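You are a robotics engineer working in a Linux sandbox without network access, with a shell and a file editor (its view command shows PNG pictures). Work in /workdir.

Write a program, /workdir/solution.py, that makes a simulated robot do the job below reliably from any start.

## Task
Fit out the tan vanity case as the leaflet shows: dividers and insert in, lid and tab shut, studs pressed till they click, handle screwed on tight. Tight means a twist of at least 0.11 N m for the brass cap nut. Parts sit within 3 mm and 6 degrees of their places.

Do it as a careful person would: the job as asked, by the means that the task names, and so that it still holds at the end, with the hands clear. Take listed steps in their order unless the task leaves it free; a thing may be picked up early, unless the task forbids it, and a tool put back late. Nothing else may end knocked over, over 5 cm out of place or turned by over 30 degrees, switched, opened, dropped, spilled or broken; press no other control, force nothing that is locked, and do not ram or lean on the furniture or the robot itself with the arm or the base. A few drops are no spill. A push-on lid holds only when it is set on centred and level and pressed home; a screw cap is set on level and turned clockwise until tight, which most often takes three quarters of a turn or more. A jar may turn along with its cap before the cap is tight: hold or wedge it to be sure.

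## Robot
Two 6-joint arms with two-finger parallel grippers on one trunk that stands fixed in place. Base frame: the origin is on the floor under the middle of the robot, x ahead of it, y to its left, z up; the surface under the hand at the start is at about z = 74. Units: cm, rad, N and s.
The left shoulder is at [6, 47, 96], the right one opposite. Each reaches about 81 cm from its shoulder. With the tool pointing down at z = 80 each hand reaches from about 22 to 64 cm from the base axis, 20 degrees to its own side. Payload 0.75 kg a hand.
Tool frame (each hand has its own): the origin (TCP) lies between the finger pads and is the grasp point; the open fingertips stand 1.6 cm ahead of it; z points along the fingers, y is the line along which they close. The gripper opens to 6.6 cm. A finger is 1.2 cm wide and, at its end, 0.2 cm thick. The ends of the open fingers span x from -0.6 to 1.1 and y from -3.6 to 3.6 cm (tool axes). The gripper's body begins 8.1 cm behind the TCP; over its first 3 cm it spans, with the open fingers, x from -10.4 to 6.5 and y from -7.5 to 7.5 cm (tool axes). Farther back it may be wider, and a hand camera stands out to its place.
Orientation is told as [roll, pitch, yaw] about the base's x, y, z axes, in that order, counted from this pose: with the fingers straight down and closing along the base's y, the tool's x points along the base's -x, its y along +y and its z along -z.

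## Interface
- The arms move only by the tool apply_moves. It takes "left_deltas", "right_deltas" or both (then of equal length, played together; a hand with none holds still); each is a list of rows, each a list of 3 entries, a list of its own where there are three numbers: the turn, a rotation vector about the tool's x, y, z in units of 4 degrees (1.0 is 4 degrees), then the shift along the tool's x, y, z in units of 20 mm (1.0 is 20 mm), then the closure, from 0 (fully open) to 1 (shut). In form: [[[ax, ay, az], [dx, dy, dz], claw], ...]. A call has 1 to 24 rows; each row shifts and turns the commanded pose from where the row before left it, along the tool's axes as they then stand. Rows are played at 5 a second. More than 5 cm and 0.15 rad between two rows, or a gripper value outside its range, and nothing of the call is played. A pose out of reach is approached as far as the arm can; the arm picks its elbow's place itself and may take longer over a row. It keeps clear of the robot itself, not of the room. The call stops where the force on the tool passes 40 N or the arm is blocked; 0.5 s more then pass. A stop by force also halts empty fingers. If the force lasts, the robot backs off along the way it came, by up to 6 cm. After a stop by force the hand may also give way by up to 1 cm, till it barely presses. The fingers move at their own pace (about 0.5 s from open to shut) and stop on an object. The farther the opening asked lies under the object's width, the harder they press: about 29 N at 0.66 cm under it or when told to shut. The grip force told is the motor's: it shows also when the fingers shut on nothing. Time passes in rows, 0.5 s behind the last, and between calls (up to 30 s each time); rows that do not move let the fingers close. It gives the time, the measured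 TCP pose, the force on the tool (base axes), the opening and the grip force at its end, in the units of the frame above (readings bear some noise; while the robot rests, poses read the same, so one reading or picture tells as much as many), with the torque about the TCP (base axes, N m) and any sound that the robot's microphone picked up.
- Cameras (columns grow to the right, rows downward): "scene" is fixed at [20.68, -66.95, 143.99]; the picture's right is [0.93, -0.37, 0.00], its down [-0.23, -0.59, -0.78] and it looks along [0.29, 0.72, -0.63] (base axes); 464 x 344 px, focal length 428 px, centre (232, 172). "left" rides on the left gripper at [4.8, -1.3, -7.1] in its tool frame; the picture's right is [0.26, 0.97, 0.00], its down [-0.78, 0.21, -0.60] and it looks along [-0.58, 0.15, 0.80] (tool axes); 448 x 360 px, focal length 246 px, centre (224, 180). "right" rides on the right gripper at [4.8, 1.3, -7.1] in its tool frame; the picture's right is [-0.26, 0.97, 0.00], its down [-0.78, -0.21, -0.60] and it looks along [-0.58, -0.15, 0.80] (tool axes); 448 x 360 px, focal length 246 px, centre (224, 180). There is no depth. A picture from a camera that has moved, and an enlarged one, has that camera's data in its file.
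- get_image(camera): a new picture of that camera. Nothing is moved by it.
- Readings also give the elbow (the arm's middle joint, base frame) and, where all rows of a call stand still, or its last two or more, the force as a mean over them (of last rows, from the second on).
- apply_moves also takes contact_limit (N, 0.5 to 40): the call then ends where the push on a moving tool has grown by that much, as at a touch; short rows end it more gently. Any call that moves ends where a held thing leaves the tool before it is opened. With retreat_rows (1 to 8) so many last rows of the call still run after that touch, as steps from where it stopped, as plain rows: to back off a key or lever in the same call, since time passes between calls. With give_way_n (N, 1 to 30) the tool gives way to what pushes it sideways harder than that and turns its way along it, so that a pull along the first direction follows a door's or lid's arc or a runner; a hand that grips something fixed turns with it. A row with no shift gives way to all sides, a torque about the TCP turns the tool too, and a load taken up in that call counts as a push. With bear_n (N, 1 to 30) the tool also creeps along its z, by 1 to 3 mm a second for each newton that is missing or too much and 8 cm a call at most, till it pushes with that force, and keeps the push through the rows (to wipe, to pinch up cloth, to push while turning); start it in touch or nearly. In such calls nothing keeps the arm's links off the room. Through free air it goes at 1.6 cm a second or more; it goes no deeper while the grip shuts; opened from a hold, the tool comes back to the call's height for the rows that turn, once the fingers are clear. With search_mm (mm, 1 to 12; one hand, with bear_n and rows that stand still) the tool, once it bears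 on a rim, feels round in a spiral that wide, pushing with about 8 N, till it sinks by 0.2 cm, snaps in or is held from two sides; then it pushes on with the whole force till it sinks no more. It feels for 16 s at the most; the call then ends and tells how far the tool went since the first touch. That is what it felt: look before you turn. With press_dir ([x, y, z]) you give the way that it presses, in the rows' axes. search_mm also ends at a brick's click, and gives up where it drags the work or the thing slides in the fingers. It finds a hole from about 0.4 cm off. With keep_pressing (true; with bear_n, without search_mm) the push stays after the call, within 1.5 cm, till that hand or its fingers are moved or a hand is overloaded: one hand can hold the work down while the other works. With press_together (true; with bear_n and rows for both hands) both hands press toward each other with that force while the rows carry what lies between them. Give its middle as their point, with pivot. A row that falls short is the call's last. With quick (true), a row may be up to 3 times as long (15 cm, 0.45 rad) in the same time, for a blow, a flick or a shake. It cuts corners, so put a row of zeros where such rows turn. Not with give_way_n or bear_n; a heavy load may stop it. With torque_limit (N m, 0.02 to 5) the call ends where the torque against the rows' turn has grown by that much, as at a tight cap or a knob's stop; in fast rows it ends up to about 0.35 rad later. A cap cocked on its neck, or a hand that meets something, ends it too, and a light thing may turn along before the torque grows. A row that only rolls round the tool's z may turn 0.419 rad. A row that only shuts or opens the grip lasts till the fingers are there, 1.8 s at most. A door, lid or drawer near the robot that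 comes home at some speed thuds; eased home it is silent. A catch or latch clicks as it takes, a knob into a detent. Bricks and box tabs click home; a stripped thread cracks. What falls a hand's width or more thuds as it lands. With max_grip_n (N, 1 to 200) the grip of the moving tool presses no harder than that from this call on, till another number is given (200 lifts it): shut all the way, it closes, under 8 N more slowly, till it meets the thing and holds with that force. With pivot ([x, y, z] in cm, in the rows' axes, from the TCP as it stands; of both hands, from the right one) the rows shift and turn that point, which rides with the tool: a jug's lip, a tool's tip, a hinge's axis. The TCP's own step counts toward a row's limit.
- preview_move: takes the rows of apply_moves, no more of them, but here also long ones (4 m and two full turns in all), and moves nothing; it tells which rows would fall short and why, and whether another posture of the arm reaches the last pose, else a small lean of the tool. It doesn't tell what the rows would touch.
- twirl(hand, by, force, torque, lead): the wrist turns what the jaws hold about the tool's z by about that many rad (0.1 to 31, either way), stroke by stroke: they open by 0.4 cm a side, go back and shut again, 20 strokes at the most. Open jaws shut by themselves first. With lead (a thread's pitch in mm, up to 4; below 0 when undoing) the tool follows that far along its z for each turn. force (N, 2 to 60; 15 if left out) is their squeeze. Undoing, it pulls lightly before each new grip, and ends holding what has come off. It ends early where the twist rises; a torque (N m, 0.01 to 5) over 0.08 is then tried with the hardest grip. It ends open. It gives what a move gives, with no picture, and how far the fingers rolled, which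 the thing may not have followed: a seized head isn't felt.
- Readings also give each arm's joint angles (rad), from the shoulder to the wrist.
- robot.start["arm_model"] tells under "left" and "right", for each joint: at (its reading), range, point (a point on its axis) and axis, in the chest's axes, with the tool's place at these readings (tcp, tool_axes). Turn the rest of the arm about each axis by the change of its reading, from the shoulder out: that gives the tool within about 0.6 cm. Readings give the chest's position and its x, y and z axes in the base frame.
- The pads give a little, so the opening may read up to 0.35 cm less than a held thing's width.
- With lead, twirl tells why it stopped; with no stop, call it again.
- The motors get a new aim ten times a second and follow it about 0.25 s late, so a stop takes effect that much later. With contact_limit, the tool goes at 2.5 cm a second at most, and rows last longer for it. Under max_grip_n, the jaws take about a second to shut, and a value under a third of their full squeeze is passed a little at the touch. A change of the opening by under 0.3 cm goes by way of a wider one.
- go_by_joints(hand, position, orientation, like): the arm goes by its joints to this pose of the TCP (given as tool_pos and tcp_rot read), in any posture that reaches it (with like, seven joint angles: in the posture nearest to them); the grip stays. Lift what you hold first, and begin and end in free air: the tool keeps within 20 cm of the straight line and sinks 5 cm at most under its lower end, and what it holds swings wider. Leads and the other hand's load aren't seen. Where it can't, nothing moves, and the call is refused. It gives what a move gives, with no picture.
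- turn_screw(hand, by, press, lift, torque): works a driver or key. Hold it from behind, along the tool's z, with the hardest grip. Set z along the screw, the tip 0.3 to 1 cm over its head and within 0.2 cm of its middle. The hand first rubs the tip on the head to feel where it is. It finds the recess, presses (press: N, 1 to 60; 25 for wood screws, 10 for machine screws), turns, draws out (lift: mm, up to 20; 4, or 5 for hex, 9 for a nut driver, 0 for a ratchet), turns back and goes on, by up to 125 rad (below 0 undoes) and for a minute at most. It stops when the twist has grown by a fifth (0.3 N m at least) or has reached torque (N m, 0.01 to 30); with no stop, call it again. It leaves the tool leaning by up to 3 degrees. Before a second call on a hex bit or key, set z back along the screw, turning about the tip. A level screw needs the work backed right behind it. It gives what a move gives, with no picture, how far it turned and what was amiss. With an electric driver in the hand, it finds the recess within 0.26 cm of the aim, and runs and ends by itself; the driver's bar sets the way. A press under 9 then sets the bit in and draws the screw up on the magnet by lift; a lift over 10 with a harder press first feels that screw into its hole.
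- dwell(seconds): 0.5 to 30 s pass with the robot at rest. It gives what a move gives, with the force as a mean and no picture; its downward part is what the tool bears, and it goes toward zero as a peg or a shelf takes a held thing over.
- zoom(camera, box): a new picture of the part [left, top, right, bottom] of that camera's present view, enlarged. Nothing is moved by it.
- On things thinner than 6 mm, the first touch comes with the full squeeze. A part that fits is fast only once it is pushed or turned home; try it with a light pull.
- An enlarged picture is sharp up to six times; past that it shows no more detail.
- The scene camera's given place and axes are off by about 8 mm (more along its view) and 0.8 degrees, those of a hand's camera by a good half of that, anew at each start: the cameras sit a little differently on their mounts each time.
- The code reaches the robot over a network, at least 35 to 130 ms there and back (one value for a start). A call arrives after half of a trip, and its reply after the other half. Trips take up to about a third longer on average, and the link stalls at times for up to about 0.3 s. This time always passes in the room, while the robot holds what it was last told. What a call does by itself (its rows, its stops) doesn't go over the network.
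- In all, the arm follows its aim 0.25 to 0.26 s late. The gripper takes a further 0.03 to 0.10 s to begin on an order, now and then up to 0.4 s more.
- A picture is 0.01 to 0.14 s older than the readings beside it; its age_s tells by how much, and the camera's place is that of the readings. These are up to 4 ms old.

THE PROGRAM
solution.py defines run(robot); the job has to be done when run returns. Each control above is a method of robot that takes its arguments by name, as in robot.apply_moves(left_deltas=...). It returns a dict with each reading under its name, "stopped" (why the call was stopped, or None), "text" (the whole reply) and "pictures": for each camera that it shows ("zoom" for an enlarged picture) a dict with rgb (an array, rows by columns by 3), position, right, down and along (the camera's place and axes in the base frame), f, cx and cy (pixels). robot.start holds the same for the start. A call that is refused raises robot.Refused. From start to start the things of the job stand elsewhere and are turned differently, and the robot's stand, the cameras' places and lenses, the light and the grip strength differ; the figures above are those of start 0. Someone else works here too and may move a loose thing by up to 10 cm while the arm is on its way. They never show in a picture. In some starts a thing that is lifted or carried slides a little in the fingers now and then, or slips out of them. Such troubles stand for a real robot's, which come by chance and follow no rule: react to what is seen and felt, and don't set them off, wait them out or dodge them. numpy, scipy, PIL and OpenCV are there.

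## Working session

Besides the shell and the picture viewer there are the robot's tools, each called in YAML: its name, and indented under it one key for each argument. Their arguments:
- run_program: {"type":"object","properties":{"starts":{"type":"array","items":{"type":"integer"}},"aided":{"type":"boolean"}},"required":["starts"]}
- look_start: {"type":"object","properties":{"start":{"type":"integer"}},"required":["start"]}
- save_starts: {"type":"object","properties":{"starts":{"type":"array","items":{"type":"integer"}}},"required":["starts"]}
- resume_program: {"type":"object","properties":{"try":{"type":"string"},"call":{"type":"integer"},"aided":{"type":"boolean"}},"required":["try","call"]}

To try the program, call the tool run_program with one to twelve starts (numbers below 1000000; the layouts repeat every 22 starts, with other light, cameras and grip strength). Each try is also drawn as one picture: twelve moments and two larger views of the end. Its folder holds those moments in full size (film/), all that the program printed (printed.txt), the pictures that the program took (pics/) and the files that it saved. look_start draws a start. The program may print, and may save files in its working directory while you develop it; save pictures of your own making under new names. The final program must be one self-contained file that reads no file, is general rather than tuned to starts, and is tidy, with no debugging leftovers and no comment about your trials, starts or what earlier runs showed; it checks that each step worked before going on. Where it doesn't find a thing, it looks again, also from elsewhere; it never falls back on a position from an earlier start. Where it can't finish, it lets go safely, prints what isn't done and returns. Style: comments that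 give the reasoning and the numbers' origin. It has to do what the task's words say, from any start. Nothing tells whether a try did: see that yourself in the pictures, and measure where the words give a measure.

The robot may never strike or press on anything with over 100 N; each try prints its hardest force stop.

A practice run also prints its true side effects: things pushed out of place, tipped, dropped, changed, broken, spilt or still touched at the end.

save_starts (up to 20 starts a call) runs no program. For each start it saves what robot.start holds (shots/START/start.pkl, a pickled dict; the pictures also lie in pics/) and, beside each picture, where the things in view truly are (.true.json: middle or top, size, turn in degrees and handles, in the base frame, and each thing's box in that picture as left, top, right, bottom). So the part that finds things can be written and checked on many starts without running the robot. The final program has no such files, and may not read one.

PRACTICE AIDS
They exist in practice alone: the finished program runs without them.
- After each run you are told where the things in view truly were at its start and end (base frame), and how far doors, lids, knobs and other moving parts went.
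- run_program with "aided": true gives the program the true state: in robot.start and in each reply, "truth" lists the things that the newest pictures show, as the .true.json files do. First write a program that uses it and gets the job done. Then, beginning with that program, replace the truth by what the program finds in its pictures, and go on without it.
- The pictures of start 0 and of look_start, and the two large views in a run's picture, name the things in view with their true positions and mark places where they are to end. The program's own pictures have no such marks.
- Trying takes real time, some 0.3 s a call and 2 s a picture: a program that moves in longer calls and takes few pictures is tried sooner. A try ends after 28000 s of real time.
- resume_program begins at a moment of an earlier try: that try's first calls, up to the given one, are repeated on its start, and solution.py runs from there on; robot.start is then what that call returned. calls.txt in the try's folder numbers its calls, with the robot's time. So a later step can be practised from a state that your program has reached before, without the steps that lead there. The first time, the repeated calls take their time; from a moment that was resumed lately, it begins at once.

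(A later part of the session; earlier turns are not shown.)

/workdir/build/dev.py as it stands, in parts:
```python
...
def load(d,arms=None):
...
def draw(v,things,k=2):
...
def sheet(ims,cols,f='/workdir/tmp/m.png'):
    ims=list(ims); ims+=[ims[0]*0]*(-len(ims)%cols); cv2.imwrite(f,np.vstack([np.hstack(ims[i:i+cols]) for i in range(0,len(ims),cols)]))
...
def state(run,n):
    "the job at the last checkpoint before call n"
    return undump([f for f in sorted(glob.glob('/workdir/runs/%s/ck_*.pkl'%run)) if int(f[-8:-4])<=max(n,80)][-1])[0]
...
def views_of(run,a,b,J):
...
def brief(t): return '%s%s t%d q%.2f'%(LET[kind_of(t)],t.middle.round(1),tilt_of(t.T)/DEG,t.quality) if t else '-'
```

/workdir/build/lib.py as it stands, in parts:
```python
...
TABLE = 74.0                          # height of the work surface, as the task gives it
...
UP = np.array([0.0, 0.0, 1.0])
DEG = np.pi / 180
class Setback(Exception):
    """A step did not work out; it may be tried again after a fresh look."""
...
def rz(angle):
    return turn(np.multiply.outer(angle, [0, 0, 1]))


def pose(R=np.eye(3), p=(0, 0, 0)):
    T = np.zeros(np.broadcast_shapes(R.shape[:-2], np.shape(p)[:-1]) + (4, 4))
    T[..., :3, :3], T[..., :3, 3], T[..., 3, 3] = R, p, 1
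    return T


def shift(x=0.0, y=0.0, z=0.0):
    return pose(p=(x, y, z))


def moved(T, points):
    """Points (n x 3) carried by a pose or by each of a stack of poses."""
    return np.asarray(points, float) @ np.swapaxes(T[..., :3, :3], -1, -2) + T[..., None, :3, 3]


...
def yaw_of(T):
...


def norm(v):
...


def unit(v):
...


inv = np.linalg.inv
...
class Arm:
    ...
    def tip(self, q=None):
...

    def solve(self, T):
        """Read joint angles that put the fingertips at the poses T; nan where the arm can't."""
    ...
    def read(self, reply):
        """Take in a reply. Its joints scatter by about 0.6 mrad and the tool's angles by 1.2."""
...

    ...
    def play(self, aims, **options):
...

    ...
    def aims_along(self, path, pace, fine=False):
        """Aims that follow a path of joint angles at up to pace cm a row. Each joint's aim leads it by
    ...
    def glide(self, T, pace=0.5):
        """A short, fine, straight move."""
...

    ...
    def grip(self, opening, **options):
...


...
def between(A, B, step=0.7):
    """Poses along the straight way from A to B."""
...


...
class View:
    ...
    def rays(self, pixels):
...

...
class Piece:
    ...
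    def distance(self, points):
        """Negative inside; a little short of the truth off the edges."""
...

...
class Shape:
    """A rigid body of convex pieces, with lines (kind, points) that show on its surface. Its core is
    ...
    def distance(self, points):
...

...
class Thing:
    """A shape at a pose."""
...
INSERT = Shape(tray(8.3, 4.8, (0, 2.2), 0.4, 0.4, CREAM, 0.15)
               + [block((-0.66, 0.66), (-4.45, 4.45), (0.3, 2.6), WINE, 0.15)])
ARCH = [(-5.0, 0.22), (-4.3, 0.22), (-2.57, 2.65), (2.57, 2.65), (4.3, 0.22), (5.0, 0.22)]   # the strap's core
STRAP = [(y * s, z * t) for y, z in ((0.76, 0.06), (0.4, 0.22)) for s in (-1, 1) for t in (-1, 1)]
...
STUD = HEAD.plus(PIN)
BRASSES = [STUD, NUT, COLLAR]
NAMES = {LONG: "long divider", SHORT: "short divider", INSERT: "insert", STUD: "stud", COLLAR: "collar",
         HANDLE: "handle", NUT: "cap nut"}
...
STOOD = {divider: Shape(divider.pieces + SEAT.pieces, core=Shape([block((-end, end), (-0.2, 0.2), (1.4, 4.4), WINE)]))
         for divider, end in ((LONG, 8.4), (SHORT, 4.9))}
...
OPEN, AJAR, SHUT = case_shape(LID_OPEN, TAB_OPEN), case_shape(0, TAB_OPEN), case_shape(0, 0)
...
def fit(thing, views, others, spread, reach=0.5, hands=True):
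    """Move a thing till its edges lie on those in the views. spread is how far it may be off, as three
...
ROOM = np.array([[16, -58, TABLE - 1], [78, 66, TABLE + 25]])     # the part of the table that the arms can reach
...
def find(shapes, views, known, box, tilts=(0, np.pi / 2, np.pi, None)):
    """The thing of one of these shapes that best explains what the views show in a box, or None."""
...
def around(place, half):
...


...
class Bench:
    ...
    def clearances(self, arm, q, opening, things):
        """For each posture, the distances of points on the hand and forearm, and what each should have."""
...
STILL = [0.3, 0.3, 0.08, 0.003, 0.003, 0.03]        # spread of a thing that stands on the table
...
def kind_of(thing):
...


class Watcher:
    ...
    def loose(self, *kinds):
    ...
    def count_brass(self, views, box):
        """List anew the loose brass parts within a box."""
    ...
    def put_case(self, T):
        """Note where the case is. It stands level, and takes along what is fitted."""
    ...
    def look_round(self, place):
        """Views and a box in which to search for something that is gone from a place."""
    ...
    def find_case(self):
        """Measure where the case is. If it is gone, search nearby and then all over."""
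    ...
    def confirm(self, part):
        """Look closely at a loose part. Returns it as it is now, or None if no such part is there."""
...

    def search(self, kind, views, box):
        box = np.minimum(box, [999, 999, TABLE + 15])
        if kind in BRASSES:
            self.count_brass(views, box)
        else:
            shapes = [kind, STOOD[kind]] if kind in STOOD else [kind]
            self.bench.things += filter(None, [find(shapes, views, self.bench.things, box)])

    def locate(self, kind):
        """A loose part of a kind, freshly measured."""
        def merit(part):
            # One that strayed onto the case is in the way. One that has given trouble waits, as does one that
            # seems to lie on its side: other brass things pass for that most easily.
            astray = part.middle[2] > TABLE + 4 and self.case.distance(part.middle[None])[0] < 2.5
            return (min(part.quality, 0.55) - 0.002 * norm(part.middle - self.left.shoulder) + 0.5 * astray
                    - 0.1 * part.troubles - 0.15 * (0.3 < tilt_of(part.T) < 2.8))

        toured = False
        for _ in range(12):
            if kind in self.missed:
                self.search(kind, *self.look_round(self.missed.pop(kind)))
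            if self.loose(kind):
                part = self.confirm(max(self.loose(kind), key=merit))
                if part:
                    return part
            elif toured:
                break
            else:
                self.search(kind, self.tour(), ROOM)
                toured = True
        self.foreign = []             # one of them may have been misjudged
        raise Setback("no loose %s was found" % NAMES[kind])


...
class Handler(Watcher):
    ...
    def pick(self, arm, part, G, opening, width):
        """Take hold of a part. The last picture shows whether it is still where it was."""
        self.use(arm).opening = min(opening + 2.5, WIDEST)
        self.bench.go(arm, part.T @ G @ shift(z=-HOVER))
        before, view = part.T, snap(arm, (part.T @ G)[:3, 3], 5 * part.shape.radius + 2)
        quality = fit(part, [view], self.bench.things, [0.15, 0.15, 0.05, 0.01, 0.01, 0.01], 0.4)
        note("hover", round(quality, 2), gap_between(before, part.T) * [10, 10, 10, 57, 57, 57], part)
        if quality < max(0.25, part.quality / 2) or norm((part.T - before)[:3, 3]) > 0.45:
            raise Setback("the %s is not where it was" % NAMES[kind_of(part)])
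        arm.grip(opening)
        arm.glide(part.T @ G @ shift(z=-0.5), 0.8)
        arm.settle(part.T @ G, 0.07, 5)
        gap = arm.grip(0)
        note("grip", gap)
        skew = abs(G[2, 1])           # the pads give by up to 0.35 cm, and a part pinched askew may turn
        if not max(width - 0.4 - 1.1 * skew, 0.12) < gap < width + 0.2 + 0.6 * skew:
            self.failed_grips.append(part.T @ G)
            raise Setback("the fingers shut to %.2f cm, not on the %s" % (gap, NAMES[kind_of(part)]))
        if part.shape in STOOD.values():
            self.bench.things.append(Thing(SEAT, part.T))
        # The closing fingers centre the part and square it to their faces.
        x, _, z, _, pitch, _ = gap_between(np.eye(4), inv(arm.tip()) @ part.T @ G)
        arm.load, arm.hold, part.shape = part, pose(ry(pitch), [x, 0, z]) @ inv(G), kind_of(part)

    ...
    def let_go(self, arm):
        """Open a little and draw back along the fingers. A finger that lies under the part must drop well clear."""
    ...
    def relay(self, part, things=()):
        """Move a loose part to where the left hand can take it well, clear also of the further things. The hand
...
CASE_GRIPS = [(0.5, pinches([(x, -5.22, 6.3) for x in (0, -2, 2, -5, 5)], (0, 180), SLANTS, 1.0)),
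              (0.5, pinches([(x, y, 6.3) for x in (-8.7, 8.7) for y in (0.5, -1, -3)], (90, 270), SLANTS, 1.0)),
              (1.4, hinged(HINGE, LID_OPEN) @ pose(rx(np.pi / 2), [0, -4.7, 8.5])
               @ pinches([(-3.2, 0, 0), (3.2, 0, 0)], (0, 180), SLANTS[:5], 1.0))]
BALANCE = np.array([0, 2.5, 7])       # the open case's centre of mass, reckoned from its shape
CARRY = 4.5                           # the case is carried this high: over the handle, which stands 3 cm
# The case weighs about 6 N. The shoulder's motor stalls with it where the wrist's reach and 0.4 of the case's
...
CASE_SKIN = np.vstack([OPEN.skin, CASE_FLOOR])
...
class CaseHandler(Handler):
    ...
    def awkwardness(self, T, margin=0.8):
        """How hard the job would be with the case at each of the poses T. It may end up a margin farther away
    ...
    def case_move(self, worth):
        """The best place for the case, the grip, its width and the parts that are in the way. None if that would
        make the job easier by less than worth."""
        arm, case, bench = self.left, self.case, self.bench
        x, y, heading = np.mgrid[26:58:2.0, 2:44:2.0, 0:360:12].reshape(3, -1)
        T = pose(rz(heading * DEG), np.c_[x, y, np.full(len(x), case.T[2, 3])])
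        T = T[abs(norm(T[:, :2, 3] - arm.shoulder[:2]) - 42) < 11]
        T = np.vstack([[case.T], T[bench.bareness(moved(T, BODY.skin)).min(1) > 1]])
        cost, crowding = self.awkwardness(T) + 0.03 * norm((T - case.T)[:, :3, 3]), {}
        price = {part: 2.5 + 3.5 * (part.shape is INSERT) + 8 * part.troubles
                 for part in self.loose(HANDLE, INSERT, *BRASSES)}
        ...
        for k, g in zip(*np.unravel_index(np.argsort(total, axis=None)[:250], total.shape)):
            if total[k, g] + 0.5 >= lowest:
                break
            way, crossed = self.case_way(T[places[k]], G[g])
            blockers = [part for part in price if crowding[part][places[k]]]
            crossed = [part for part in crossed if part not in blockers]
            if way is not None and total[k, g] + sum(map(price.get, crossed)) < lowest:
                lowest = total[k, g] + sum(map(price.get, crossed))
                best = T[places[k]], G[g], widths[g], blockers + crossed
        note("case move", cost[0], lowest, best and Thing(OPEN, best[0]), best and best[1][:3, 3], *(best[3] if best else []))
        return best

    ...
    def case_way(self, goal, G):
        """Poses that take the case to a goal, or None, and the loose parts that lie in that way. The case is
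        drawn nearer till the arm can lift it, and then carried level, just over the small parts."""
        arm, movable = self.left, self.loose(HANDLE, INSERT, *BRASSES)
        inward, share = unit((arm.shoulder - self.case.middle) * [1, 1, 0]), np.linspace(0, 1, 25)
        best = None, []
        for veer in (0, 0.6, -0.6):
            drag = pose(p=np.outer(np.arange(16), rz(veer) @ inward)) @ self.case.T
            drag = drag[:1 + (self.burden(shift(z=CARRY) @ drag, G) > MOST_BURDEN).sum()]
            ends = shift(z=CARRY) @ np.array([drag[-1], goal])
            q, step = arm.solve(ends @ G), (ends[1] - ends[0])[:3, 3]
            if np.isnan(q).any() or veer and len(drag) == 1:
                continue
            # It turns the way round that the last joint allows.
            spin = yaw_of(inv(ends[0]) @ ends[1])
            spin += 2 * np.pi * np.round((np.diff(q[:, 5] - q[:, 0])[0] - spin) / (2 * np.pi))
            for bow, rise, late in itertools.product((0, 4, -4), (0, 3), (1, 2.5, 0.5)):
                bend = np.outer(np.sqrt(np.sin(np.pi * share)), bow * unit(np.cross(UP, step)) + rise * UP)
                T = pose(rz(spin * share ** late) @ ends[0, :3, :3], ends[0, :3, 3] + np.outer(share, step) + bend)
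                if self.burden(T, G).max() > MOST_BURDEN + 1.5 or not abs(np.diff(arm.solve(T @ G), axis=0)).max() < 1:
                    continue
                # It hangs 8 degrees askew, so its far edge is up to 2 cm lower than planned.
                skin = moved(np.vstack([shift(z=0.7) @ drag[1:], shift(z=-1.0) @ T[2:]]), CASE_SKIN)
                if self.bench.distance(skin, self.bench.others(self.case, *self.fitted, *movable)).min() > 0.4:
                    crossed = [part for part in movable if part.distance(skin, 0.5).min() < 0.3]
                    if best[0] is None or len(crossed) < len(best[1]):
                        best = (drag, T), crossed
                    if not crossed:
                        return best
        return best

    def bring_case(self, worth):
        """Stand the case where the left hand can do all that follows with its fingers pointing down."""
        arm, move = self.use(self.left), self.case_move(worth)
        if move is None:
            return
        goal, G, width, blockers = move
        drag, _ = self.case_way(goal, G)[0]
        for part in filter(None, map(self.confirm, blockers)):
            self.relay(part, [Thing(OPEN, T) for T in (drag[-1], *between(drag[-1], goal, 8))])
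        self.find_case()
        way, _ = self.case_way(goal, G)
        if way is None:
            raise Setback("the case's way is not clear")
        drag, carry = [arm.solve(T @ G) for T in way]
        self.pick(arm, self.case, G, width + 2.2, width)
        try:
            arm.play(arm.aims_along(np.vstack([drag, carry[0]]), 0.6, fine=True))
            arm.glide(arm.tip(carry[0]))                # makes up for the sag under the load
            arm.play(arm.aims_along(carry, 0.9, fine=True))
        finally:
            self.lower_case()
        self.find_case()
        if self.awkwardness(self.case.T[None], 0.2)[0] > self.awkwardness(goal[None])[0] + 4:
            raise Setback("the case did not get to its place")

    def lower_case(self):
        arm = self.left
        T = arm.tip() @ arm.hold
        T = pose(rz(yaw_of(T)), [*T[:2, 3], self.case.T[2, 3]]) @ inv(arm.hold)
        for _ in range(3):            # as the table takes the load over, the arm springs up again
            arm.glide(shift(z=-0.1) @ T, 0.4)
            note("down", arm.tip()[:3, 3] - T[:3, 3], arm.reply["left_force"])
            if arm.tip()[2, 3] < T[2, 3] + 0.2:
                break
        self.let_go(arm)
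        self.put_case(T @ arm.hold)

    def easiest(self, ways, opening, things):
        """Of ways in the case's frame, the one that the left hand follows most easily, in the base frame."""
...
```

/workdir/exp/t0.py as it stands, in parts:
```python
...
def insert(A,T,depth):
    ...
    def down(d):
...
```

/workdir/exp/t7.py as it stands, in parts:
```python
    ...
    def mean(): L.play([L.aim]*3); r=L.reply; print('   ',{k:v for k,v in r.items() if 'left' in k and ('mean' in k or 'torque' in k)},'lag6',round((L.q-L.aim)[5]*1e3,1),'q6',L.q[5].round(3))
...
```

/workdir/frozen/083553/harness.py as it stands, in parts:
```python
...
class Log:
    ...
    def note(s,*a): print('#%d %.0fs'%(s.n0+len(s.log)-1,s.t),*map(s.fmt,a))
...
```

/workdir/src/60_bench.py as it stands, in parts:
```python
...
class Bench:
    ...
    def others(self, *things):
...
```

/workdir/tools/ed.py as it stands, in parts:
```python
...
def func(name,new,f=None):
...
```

View /workdir/runs/037_start53/film.png

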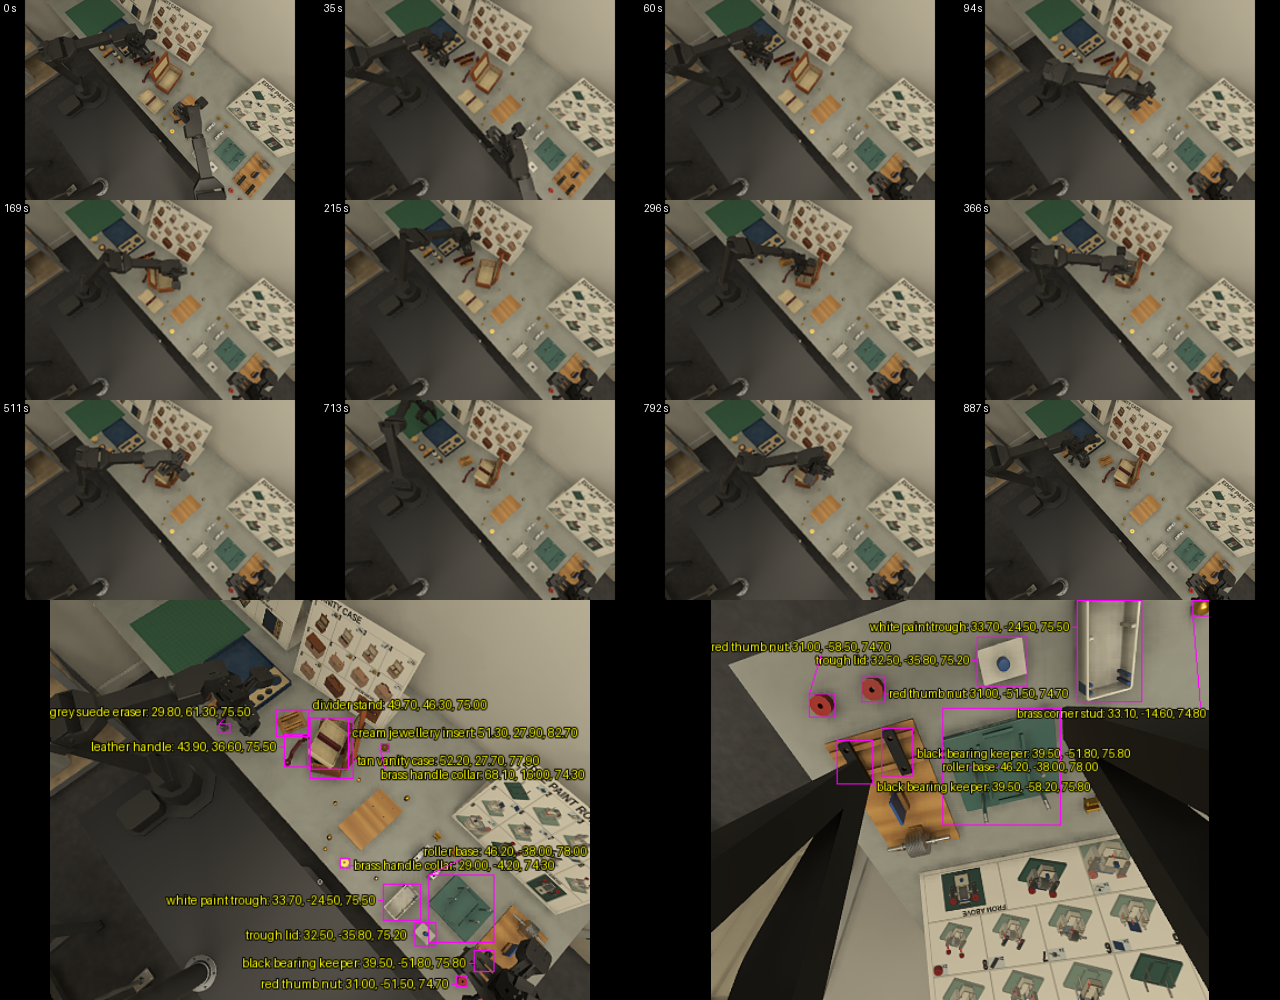

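```bash
cd /workdir/build; cat > ../tmp/a.py <<'E'
from dev import *
run='037_start54'; J=state(run,80); A=J.left
L=[t for t in J.bench.things if kind_of(t) in STOOD]
for a,b in ((82,86),(87,88),(94,95),(99,104),(105,106),(119,125),(126,139)):
    V=views_of(run,a,b,J); t=Thing(L[0].shape,L[0].T); t2=Thing(L[1].shape,L[1].T)
    print(a,b,len(V),'%.2f %.2f'%(fit(t,V,[L[1]],STILL,.6),fit(t2,V,[L[0]],STILL,.6)))
J=state(run,80); A=J.left;L=[t for t in J.bench.things if kind_of(t) in STOOD]
G=np.vstack([G for _,G in CASE_GRIPS]); g=[x for x in G if norm(x[:3,3]-[-8.7,.67,5.36])<.02]
goal=pose(rz(108*DEG),[38,36,J.case.T[2,3]])
for x in g:
    w,c=J.case_way(goal,x)
    if w is None: continue
    T=np.vstack(w); print(len(w[0])); 
    for t in T[::2]: print(t[:3,3],'%.0f'%(yaw_of(t)/DEG),np.array([l.distance(moved(t,CASE_SKIN)).min() for l in L]),'%.1f'%J.bench.clearances(A,A.solve(t[None]@x),.5,L)[0].min())
E
python - <../tmp/a.py; python ../tools/lg.py 037_start54 110 116 | cut -c1-200
```

```text
82 86 2 0.69 0.00
87 88 1 0.70 0.73
94 95 1 0.59 0.41
99 104 2 0.65 0.38
105 106 1 0.00 0.00
119 125 2 0.09 0.10
126 139 6 0.07 0.11
4
[54.53 17.15 74.  ] 7 [3. 3.] 3.0
[52.79 18.14 74.  ] 7 [3. 3.] 3.0
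[51.93 18.64 78.5 ] 7 [3. 3.] 3.0
[50.76 20.09 80.03] -14 [3. 3.] 3.0
[49.6  21.53 80.62] -36 [3. 3.] 3.0
[48.44 22.98 81.02] -58 [3. 3.] 3.0
[47.28 24.43 81.29] -79 [2.79 2.3 ] 3.0
[46.12 25.87 81.45] -101 [2.45 2.46] 3.0
[44.96 27.32 81.5 ] -122 [2.5  2.51] 3.0
[43.8  28.77 81.45] -144 [2.45 2.46] 3.0
[42.64 30.21 81.29] -166 [2.29 2.3 ] 3.0
[41.48 31.66 81.02] 173 [2.02 2.03] 3.0
[40.32 33.11 80.62] 151 [1.63 1.63] 3.0
[39.16 34.55 80.03] 130 [1.76 3.  ] 3.0
[38.  36.  78.5] 108 [3. 3.] 3.0
4
[54.53 17.15 74.  ] 7 [3. 3.] 3.0
[52.79 18.14 74.  ] 7 [3. 3.] 3.0
[51.93 18.64 78.5 ] 7 [3. 3.] 3.0
[50.76 20.09 80.03] 16 [3. 3.] 3.0
[49.6  21.53 80.62] 24 [3. 3.] 3.0
[48.44 22.98 81.02] 32 [3.   2.03] 3.0
[47.28 24.43 81.29] 41 [3.  2.3] 3.0
[46.12 25.87 81.45] 49 [2.45 2.46] 3.0
[44.96 27.32 81.5 ] 58 [2.5  2.51] 3.0
[43.8  28.77 81.45] 66 [2.44 2.46] 3.0
[42.64 30.21 81.29] 74 [2.29 2.3 ] 3.0
[41.48 31.66 81.02] 83 [2.02 3.  ] 3.0
[40.32 33.11 80.62] 91 [1.63 3.  ] 3.0
[39.16 34.55 80.03] 100 [2.44 3.  ] 3.0
[38.  36.  78.5] 108 [3. 3.] 3.0
110 l 1 p [46.11 16.96 80.87] q [ 0.72  0.8   1.2  -0.2   1.3  -0.7 ] F [-0.3  0.8  4.4] M [-0.01  0.22  0.01] 0.48  
111 l 13 p [43.08 18.45 84.46] q [ 0.73  0.65  1.35 -0.19  1.32 -0.7 ] F [  2.   -1.8 -11.3] M [-0.31  0.35 -0.04] 0.59  
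112 l 2 p [43.45 18.52 85.22] q [ 0.73  0.64  1.34 -0.19  1.33 -0.69] F [  1.9  -1.7 -10.9] M [-0.31  0.42  0.  ] 0.59  
113 l 20 p [41.14 19.57 88.23] q [ 0.71  0.54  1.41 -0.11  1.4  -0.15] F [ 8.2 -6.8 -8.5] M [-0.5   0.12 -0.04] 0.59  
114 l 19 p [40.55 22.67 88.23] q [ 0.62  0.46  1.54 -0.02  1.33  0.31] F [ 8.3 -6.4 -7.5] M [-0.35  0.18 -0.05] 0.63  
115 l 19 p [40.77 28.68 85.46] q [0.46 0.39 1.75 0.05 1.15 0.69] F [ 1.2 -0.5 -3.6] M [-0.29 -0.1  -0.08] 0.63  
116 l 12 p [41.05 28.43 81.79] q [0.46 0.47 1.77 0.06 1.05 0.68] F [-3.7  2.3 19.5] M [ 0.09  0.51 -0.01] 0.48  
```

```bash
cd /workdir/build; cat > ../tmp/a.py <<'E'
import pickle,glob,numpy as np,re
for f in sorted(glob.glob('/workdir/runs/03[12]*/log.pkl')):
    log=pickle.load(open(f,'rb')); o=open(f[:-7]+'out.txt').read(); m=re.search(r'case move.*\) (\[.*?\])',o)
    c=[(t['centre'][2],t.get('tilt') or 0) for n,k,r in log[:200] for t in r.get('truth') or [] if t['name']=='tan vanity case' and t['centre'][2]>79]
    if c: print(f.split('/')[-2],m and m.group(1),c)
E
python - <../tmp/a.py
```

```text
031_start0 [3.03 8.21 16.85] [(80.6, 4), (81.5, 3), (82.1, 2), (82.4, 2)]
031_start1 [0 -5.22 5.3] [(81.6, 2), (82.2, 1), (82.0, 2), (82.0, 2), (81.8, 3)]
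031_start2 [-0.17 -5.22 5.36] [(80.7, 4), (81.6, 4), (81.9, 4)]
031_start3 [2.89 8.23 16.93] [(80.2, 3), (81.2, 2), (82.1, 1), (82.1, 1), (82.2, 1)]
031_start4 [8.7 -1 5.3] [(80.2, 9), (80.9, 8), (81.0, 8), (81.0, 9), (81.1, 8), (80.8, 6), (81.4, 6), (81.6, 5), (81.0, 6), (81.7, 6), (82.0, 5)]
031_start8 [0.17 -5.22 5.36] [(81.0, 4), (81.8, 3), (82.0, 3), (82.2, 3), (82.2, 3)]
032_start23 [0 -5.22 5.3] [(81.1, 2), (81.8, 2), (81.6, 2), (81.5, 3), (81.5, 3), (81.5, 4), (81.3, 4)]
032_start24 [-0.17 -5.22 5.36] [(80.3, 10), (81.0, 9), (81.4, 9)]
032_start26 [8.7 -1 5.3] [(80.1, 9), (80.7, 9), (84.0, 8), (81.1, 8)]
032_start27 [0 -5.22 5.3] [(80.9, 5), (81.4, 5), (81.5, 5), (81.4, 5), (81.5, 6)]
032_start28 [-0.31 -5.22 5.44] [(80.2, 8), (81.1, 8), (81.7, 8)]
032_start29 [2.89 8.23 16.93] [(80.4, 3), (81.4, 2), (82.0, 2), (82.1, 2)]
032_start30 [0.17 -5.22 5.36] [(79.8, 10), (80.7, 10), (81.2, 9), (81.3, 9), (81.4, 9), (81.4, 9)]
032_start31 [0.17 -5.22 5.36] [(81.0, 4), (81.6, 4), (81.8, 5), (81.6, 5), (81.7, 5), (81.8, 5), (81.7, 6)]
032_start32 [-8.7 0.67 5.36] [(79.9, 9), (80.5, 9), (80.9, 9), (80.9, 8)]
```

```bash
cd /workdir; cat > tmp/e.py <<'E'
import sys; sys.path.insert(0,'/workdir/tools'); from ed import *
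sub('''CARRY = 4.5                           # the case is carried this high: over the handle, which stands 3 cm''',
'''CARRY = 5.5                           # the case is carried this high, so that its sagging end clears the small parts''')
sub('''        best = None, []
        for veer''','''        # It hangs askew by up to 10 degrees, away from the grip.
        sagging = CASE_SKIN - 0.18 * np.outer((CASE_SKIN - G[:3, 3]) @ unit((BALANCE - G[:3, 3]) * [1, 1, 0]), UP)
        best = None, []
        for veer''')
sub('''                # It hangs 8 degrees askew, so its far edge is up to 2 cm lower than planned.
                skin = moved(np.vstack([shift(z=0.7) @ drag[1:], shift(z=-1.0) @ T[2:]]), CASE_SKIN)
''','''                skin = np.vstack([moved(shift(z=0.7) @ drag[1:], CASE_SKIN), moved(T[2:], sagging)])
''')
func('bring_case','''    def bring_case(self, worth):
        """Stand the case where the left hand can do all that follows with its fingers pointing down."""
        for _ in range(6):            # first clear its way, part by part
            self.seek_missed()
            move = self.case_move(worth)
            if move is None:
                return
            goal, G, width, (drag, carry), blockers = move
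            if not blockers:
                return self.carry_case(G, width, drag, carry)
            part = self.confirm(blockers[0])
            if part:
                self.relay(part, [Thing(OPEN, T) for T in (drag[-1], *between(drag[-1], goal, 8))])
        raise Setback("the case's way is not clear")

    def carry_case(self, G, width, drag, carry):
        """Take the case at the grip G and lead it through the poses of its way."""
        arm, planned = self.left, self.case.T
        self.find_case()
        if norm((self.case.T - planned)[:3, 3]) > 0.7:
            raise Setback("the case has moved")
        goal, (drag, carry) = shift(z=-CARRY) @ carry[-1], [arm.solve(T @ G) for T in (drag, carry)]
        self.pick(arm, self.case, G, width + 2.2, width)
        try:
            arm.play(arm.aims_along(np.vstack([drag[1:], carry[0]]), 0.6, fine=True))
            arm.glide(arm.tip(carry[0]))                # makes up for the sag under the load
            arm.play(arm.aims_along(carry, 0.9, fine=True))
            if not self.lower_case():                   # a small part must have been overlooked there
                self.missed[STUD] = goal[:3, 3]
                arm.play(arm.aims_along(carry[::-1], 0.9, fine=True))
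        finally:
            self.lower_case()
            self.let_go(arm)
            self.put_case(self.case.T)
        self.find_case()
        if self.awkwardness(self.case.T[None], 0.2)[0] > self.awkwardness(goal[None])[0] + 4:
            raise Setback("the case did not get to its place")
''')
func('lower_case','''    def lower_case(self):
        """Set the held case down, and tell whether it got as far as the table."""
        arm = self.left
        T = arm.tip() @ arm.hold
        T = pose(rz(yaw_of(T)), [*T[:2, 3], self.case.T[2, 3]]) @ inv(arm.hold)
        for _ in range(3):            # as the table takes the load over, the arm springs up again
            if arm.tip()[2, 3] > T[2, 3] + 0.2:
                arm.glide(shift(z=-0.1) @ T, 0.4)
                note("down", arm.tip()[:3, 3] - T[:3, 3], arm.reply["left_force"])
        return arm.tip()[2, 3] < T[2, 3] + 0.4
''')
sub('''                best = T[places[k]], G[g], widths[g], blockers + crossed''','''                best = T[places[k]], G[g], widths[g], way, blockers + crossed''')
sub('''*(best[3] if best else []))''','''*(best[4] if best else []))''')
sub('''"""The best place for the case, the grip, its width and the parts that are in the way. None if that would
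        make''','''"""The best place for the case, the grip, its width, the way and the parts that lie in it. None if that would
        make''')
sub('''            raise Setback("the %s is not where it was" % NAMES[kind_of(part)])''','''            if part is not self.case:
                self.missed[kind_of(part)] = part.middle
            raise Setback("the %s is not where it was" % NAMES[kind_of(part)])''')
sub('''            if kind in self.missed:
                self.search(kind, *self.look_round(self.missed.pop(kind)))
''','''            self.seek_missed()
''')
func('search','''    def search(self, kind, views, box):
        box = np.minimum(box, [999, 999, TABLE + 15])
        if kind in BRASSES:
            return self.count_brass(views, box)
        things = self.bench.things = self.bench.others(*self.loose(kind))
        # Against the case's cream lining, only the insert's roll stands out.
        looks = [[INSERT], [ROLL]] if kind is INSERT else [[kind, STOOD[kind]] if kind in STOOD else [kind]]
        found = list(filter(None, [find(shapes, views, things, box) for shapes in looks]))
        if found:
            things.append(max(found, key=lambda part: part.quality))
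            things[-1].shape = INSERT if kind is INSERT else things[-1].shape

    def seek_missed(self):
        """Look round for whatever has been lost from sight, so that nothing is set down on it."""
        for kind in list(self.missed):
            self.search(kind, *self.look_round(self.missed.pop(kind)))
''')
sub('''ARCH = [''','''ROLL = Shape(INSERT.pieces, core=Shape(INSERT.pieces[-1:]))           # the same, to be sought by its ring roll
ARCH = [''')
E
python tmp/e.py; tools/mk; cd build; cat > ../tmp/a.py <<'E'
from dev import *
for run,spans in (('037_start53',[(200,208),(213,221)]),('033_start14',[(225,237)])):
  J=state(run,spans[0][0])
  for a,b in spans:
    V=views_of(run,a,b,J)[-4:]; c=np.mean([v.camera[:3,3]+v.rays(np.array([v.size])/2)[0]*((76-v.camera[2,3])/v.rays(np.array([v.size])/2)[0][2]) for v in V],0)
    box=np.minimum(np.c_[around(c, 22)[:, :2], ROOM[:, 2]],[999,999,89]); K=J.bench.others(*J.loose(INSERT))
    for sh in (INSERT,ROLL):
        t=time.time(); r=find([sh],V,K,box)
        if r: r.shape=INSERT
        print(run,a,len(V),c,brief(r),r and '%.0f'%(yaw_of(r.T)/DEG),'%.1fs'%(time.time()-t))
    if a==200: sheet([draw(v,[J.case]+([r] if r else []),1) for v in V],2)
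E
python - <../tmp/a.py; sed -n '/    def inspect/,/^def strain/p' ../src/60_bench.py
```

```text
037_start53 200 4 [56.22 32.56 76.  ] In[49.2 48.8 83.9] t156 q0.54 80 1.6s
037_start53 200 4 [56.22 32.56 76.  ] In[51.4 28.6 82.8] t28 q0.55 28 4.7s
037_start53 213 4 [44.03 17.58 76.  ] In[44.6  1.5 75.1] t0 q0.46 1 1.4s
037_start53 213 4 [44.03 17.58 76.  ] In[54.9 37.2 80. ] t4 q0.29 161 3.8s
033_start14 225 4 [15.31  9.54 76.  ] In[23.4 12.7 74.9] t179 q0.65 95 0.9s
033_start14 225 4 [15.31  9.54 76.  ] In[23.4 12.7 74.9] t179 q0.65 -85 0.7s
    def inspect(self, arm, thing, count=2, width=None):
        """Views of a thing from different sides. They show width cm, or else the thing with a margin."""
        width = width or 2 * thing.shape.radius + 9
        if not arm.load:
            arm.opening = WIDEST
        heading, slant, far = [a.ravel() for a in np.meshgrid(np.arange(0, 360, 24) * DEG,
                                                              np.array([18, 32, 46, 58]) * DEG, [1, 1.3, 1.7])]
        # The thing is sighted 20 degrees off the fingers' line, where they leave the picture free.
        aim = (inv(arm.fingers) @ arm.mount)[:3, 3] + np.outer(far * np.clip(width, 16, 27), ry(-20 * DEG) @ UP)
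        T = pose(rz(heading) @ ry(20 * DEG - slant) @ DOWN, thing.middle) @ pose(p=-aim)
        q, things = arm.solve(T), self.others(arm.load)
        cost = strain(q) / 3 + 1.5 * far + 2 * abs(slant - 0.65)
        points, sights = moved(thing.T, thing.shape.skin[:24]), np.zeros((len(T), 3))
        for k in np.flatnonzero(np.isfinite(cost)):
            camera = arm.tcp(q[k]) @ arm.mount
            rays, local = points - camera[:3, 3], moved(inv(camera), points)
            carried = [Thing(arm.load.shape, T[k] @ arm.hold)] if arm.load else []
            hand = fingers_at(T[k], arm.gap if arm.load else WIDEST) + carried
            seen = cast(camera[:3, 3], unit(rays), self.others(thing, arm.load) + hand)[0] > norm(rays) - 0.5
            seen &= (abs(local[:, :2]) < local[:, 2:] * [0.88, 0.7]).all(1)       # the picture's half sizes over f
            seen &= from_robot(np.linspace(points, camera[:3, 3], 20)).min(0) > 0.3
            room = min([self.clearances(arm, q[k:k + 1], WIDEST, things)[0].min()]
                       + [self.distance(moved(load.T, load.shape.skin), things).min() for load in carried])
            cost[k] += 6 * (1 - seen.mean()) if room > 2 and seen.any() else np.inf
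            sights[k] = unit(rays.mean(0))
        views = []
        while len(views) < count and np.isfinite(cost.min()):
            k = np.nanargmin(cost + 0.3 * abs(q - arm.q).max(1))
            self.go(arm, T[k])
            views.append(snap(arm, thing.middle, width))
            cost += 12 * np.maximum(sights @ sights[k] - 0.55, 0)
        if not views:
            raise Setback("the %s hand can't get a view there" % arm.name)
        return views


def strain(q):
```

View /workdir/tmp/m.png

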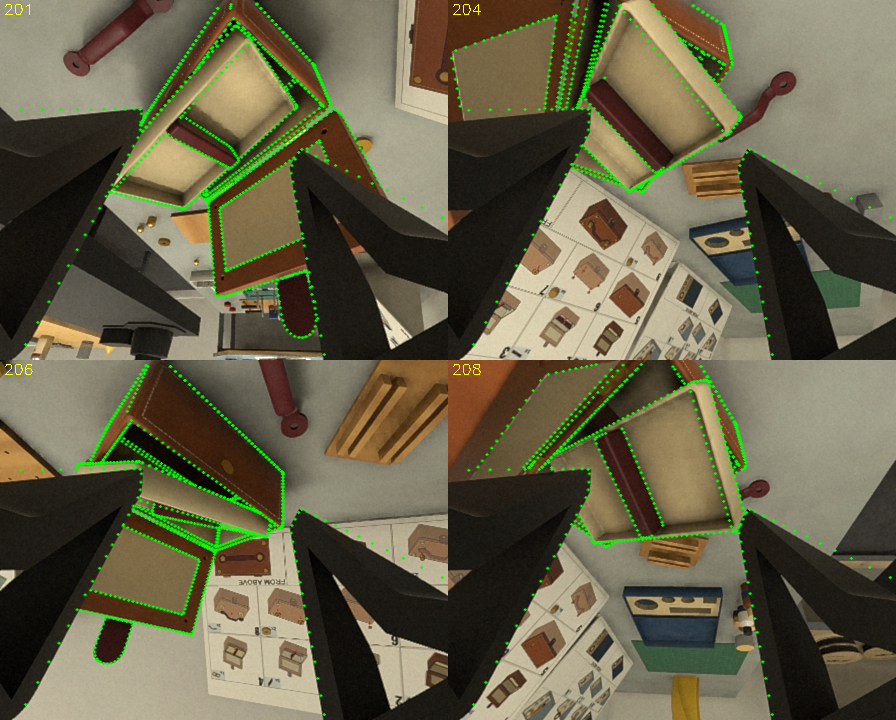

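```bash
cd /workdir; ls; wc -l src/*; cat tools/final; cat tools/dev
```

```text
build
exp
frozen
pics
runs
shots
solution.py
src
start0
tmp
tools
    89 src/00_head.py
   284 src/10_arm.py
    58 src/20_view.py
   108 src/30_calib.py
   152 src/40_shapes.py
    74 src/45_kit.py
   131 src/50_fit.py
   159 src/55_find.py
   202 src/60_bench.py
   239 src/65_sight.py
   248 src/70_hands.py
   300 src/75_case.py
   356 src/80_job.py
  2400 total
#!/bin/bash
# the self-contained program: the library without its notes
cd /workdir; tools/mk; grep -v -E '^\s*note\(' build/lib.py > solution.py
python -c "import ast;ast.parse(open('solution.py').read())"; grep -n -E '\bnote\(' solution.py; wc -l solution.py; awk 'length>120' solution.py | wc -l
#!/bin/bash
# freeze the library and write a development solution.py:  tools/dev "<python expr options>"
cd /workdir; tools/mk; d=/workdir/frozen/$(date +%H%M%S); mkdir -p $d; cp build/lib.py build/harness.py $d/
cat > solution.py <<F
import os,sys
for k in ('OMP_NUM_THREADS','OPENBLAS_NUM_THREADS','MKL_NUM_THREADS'): os.environ[k]='1'
sys.path.insert(0,'$d')
import harness
S=int(os.getcwd().split("start")[-1].split("_")[0]) if "start" in os.getcwd() else -1
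def run(robot): harness.job(robot,$1)
F
python -c "import ast;ast.parse(open('build/lib.py').read())" && python -m pyflakes build/lib.py 2>/dev/null | grep -v "'note'"
echo $d
```

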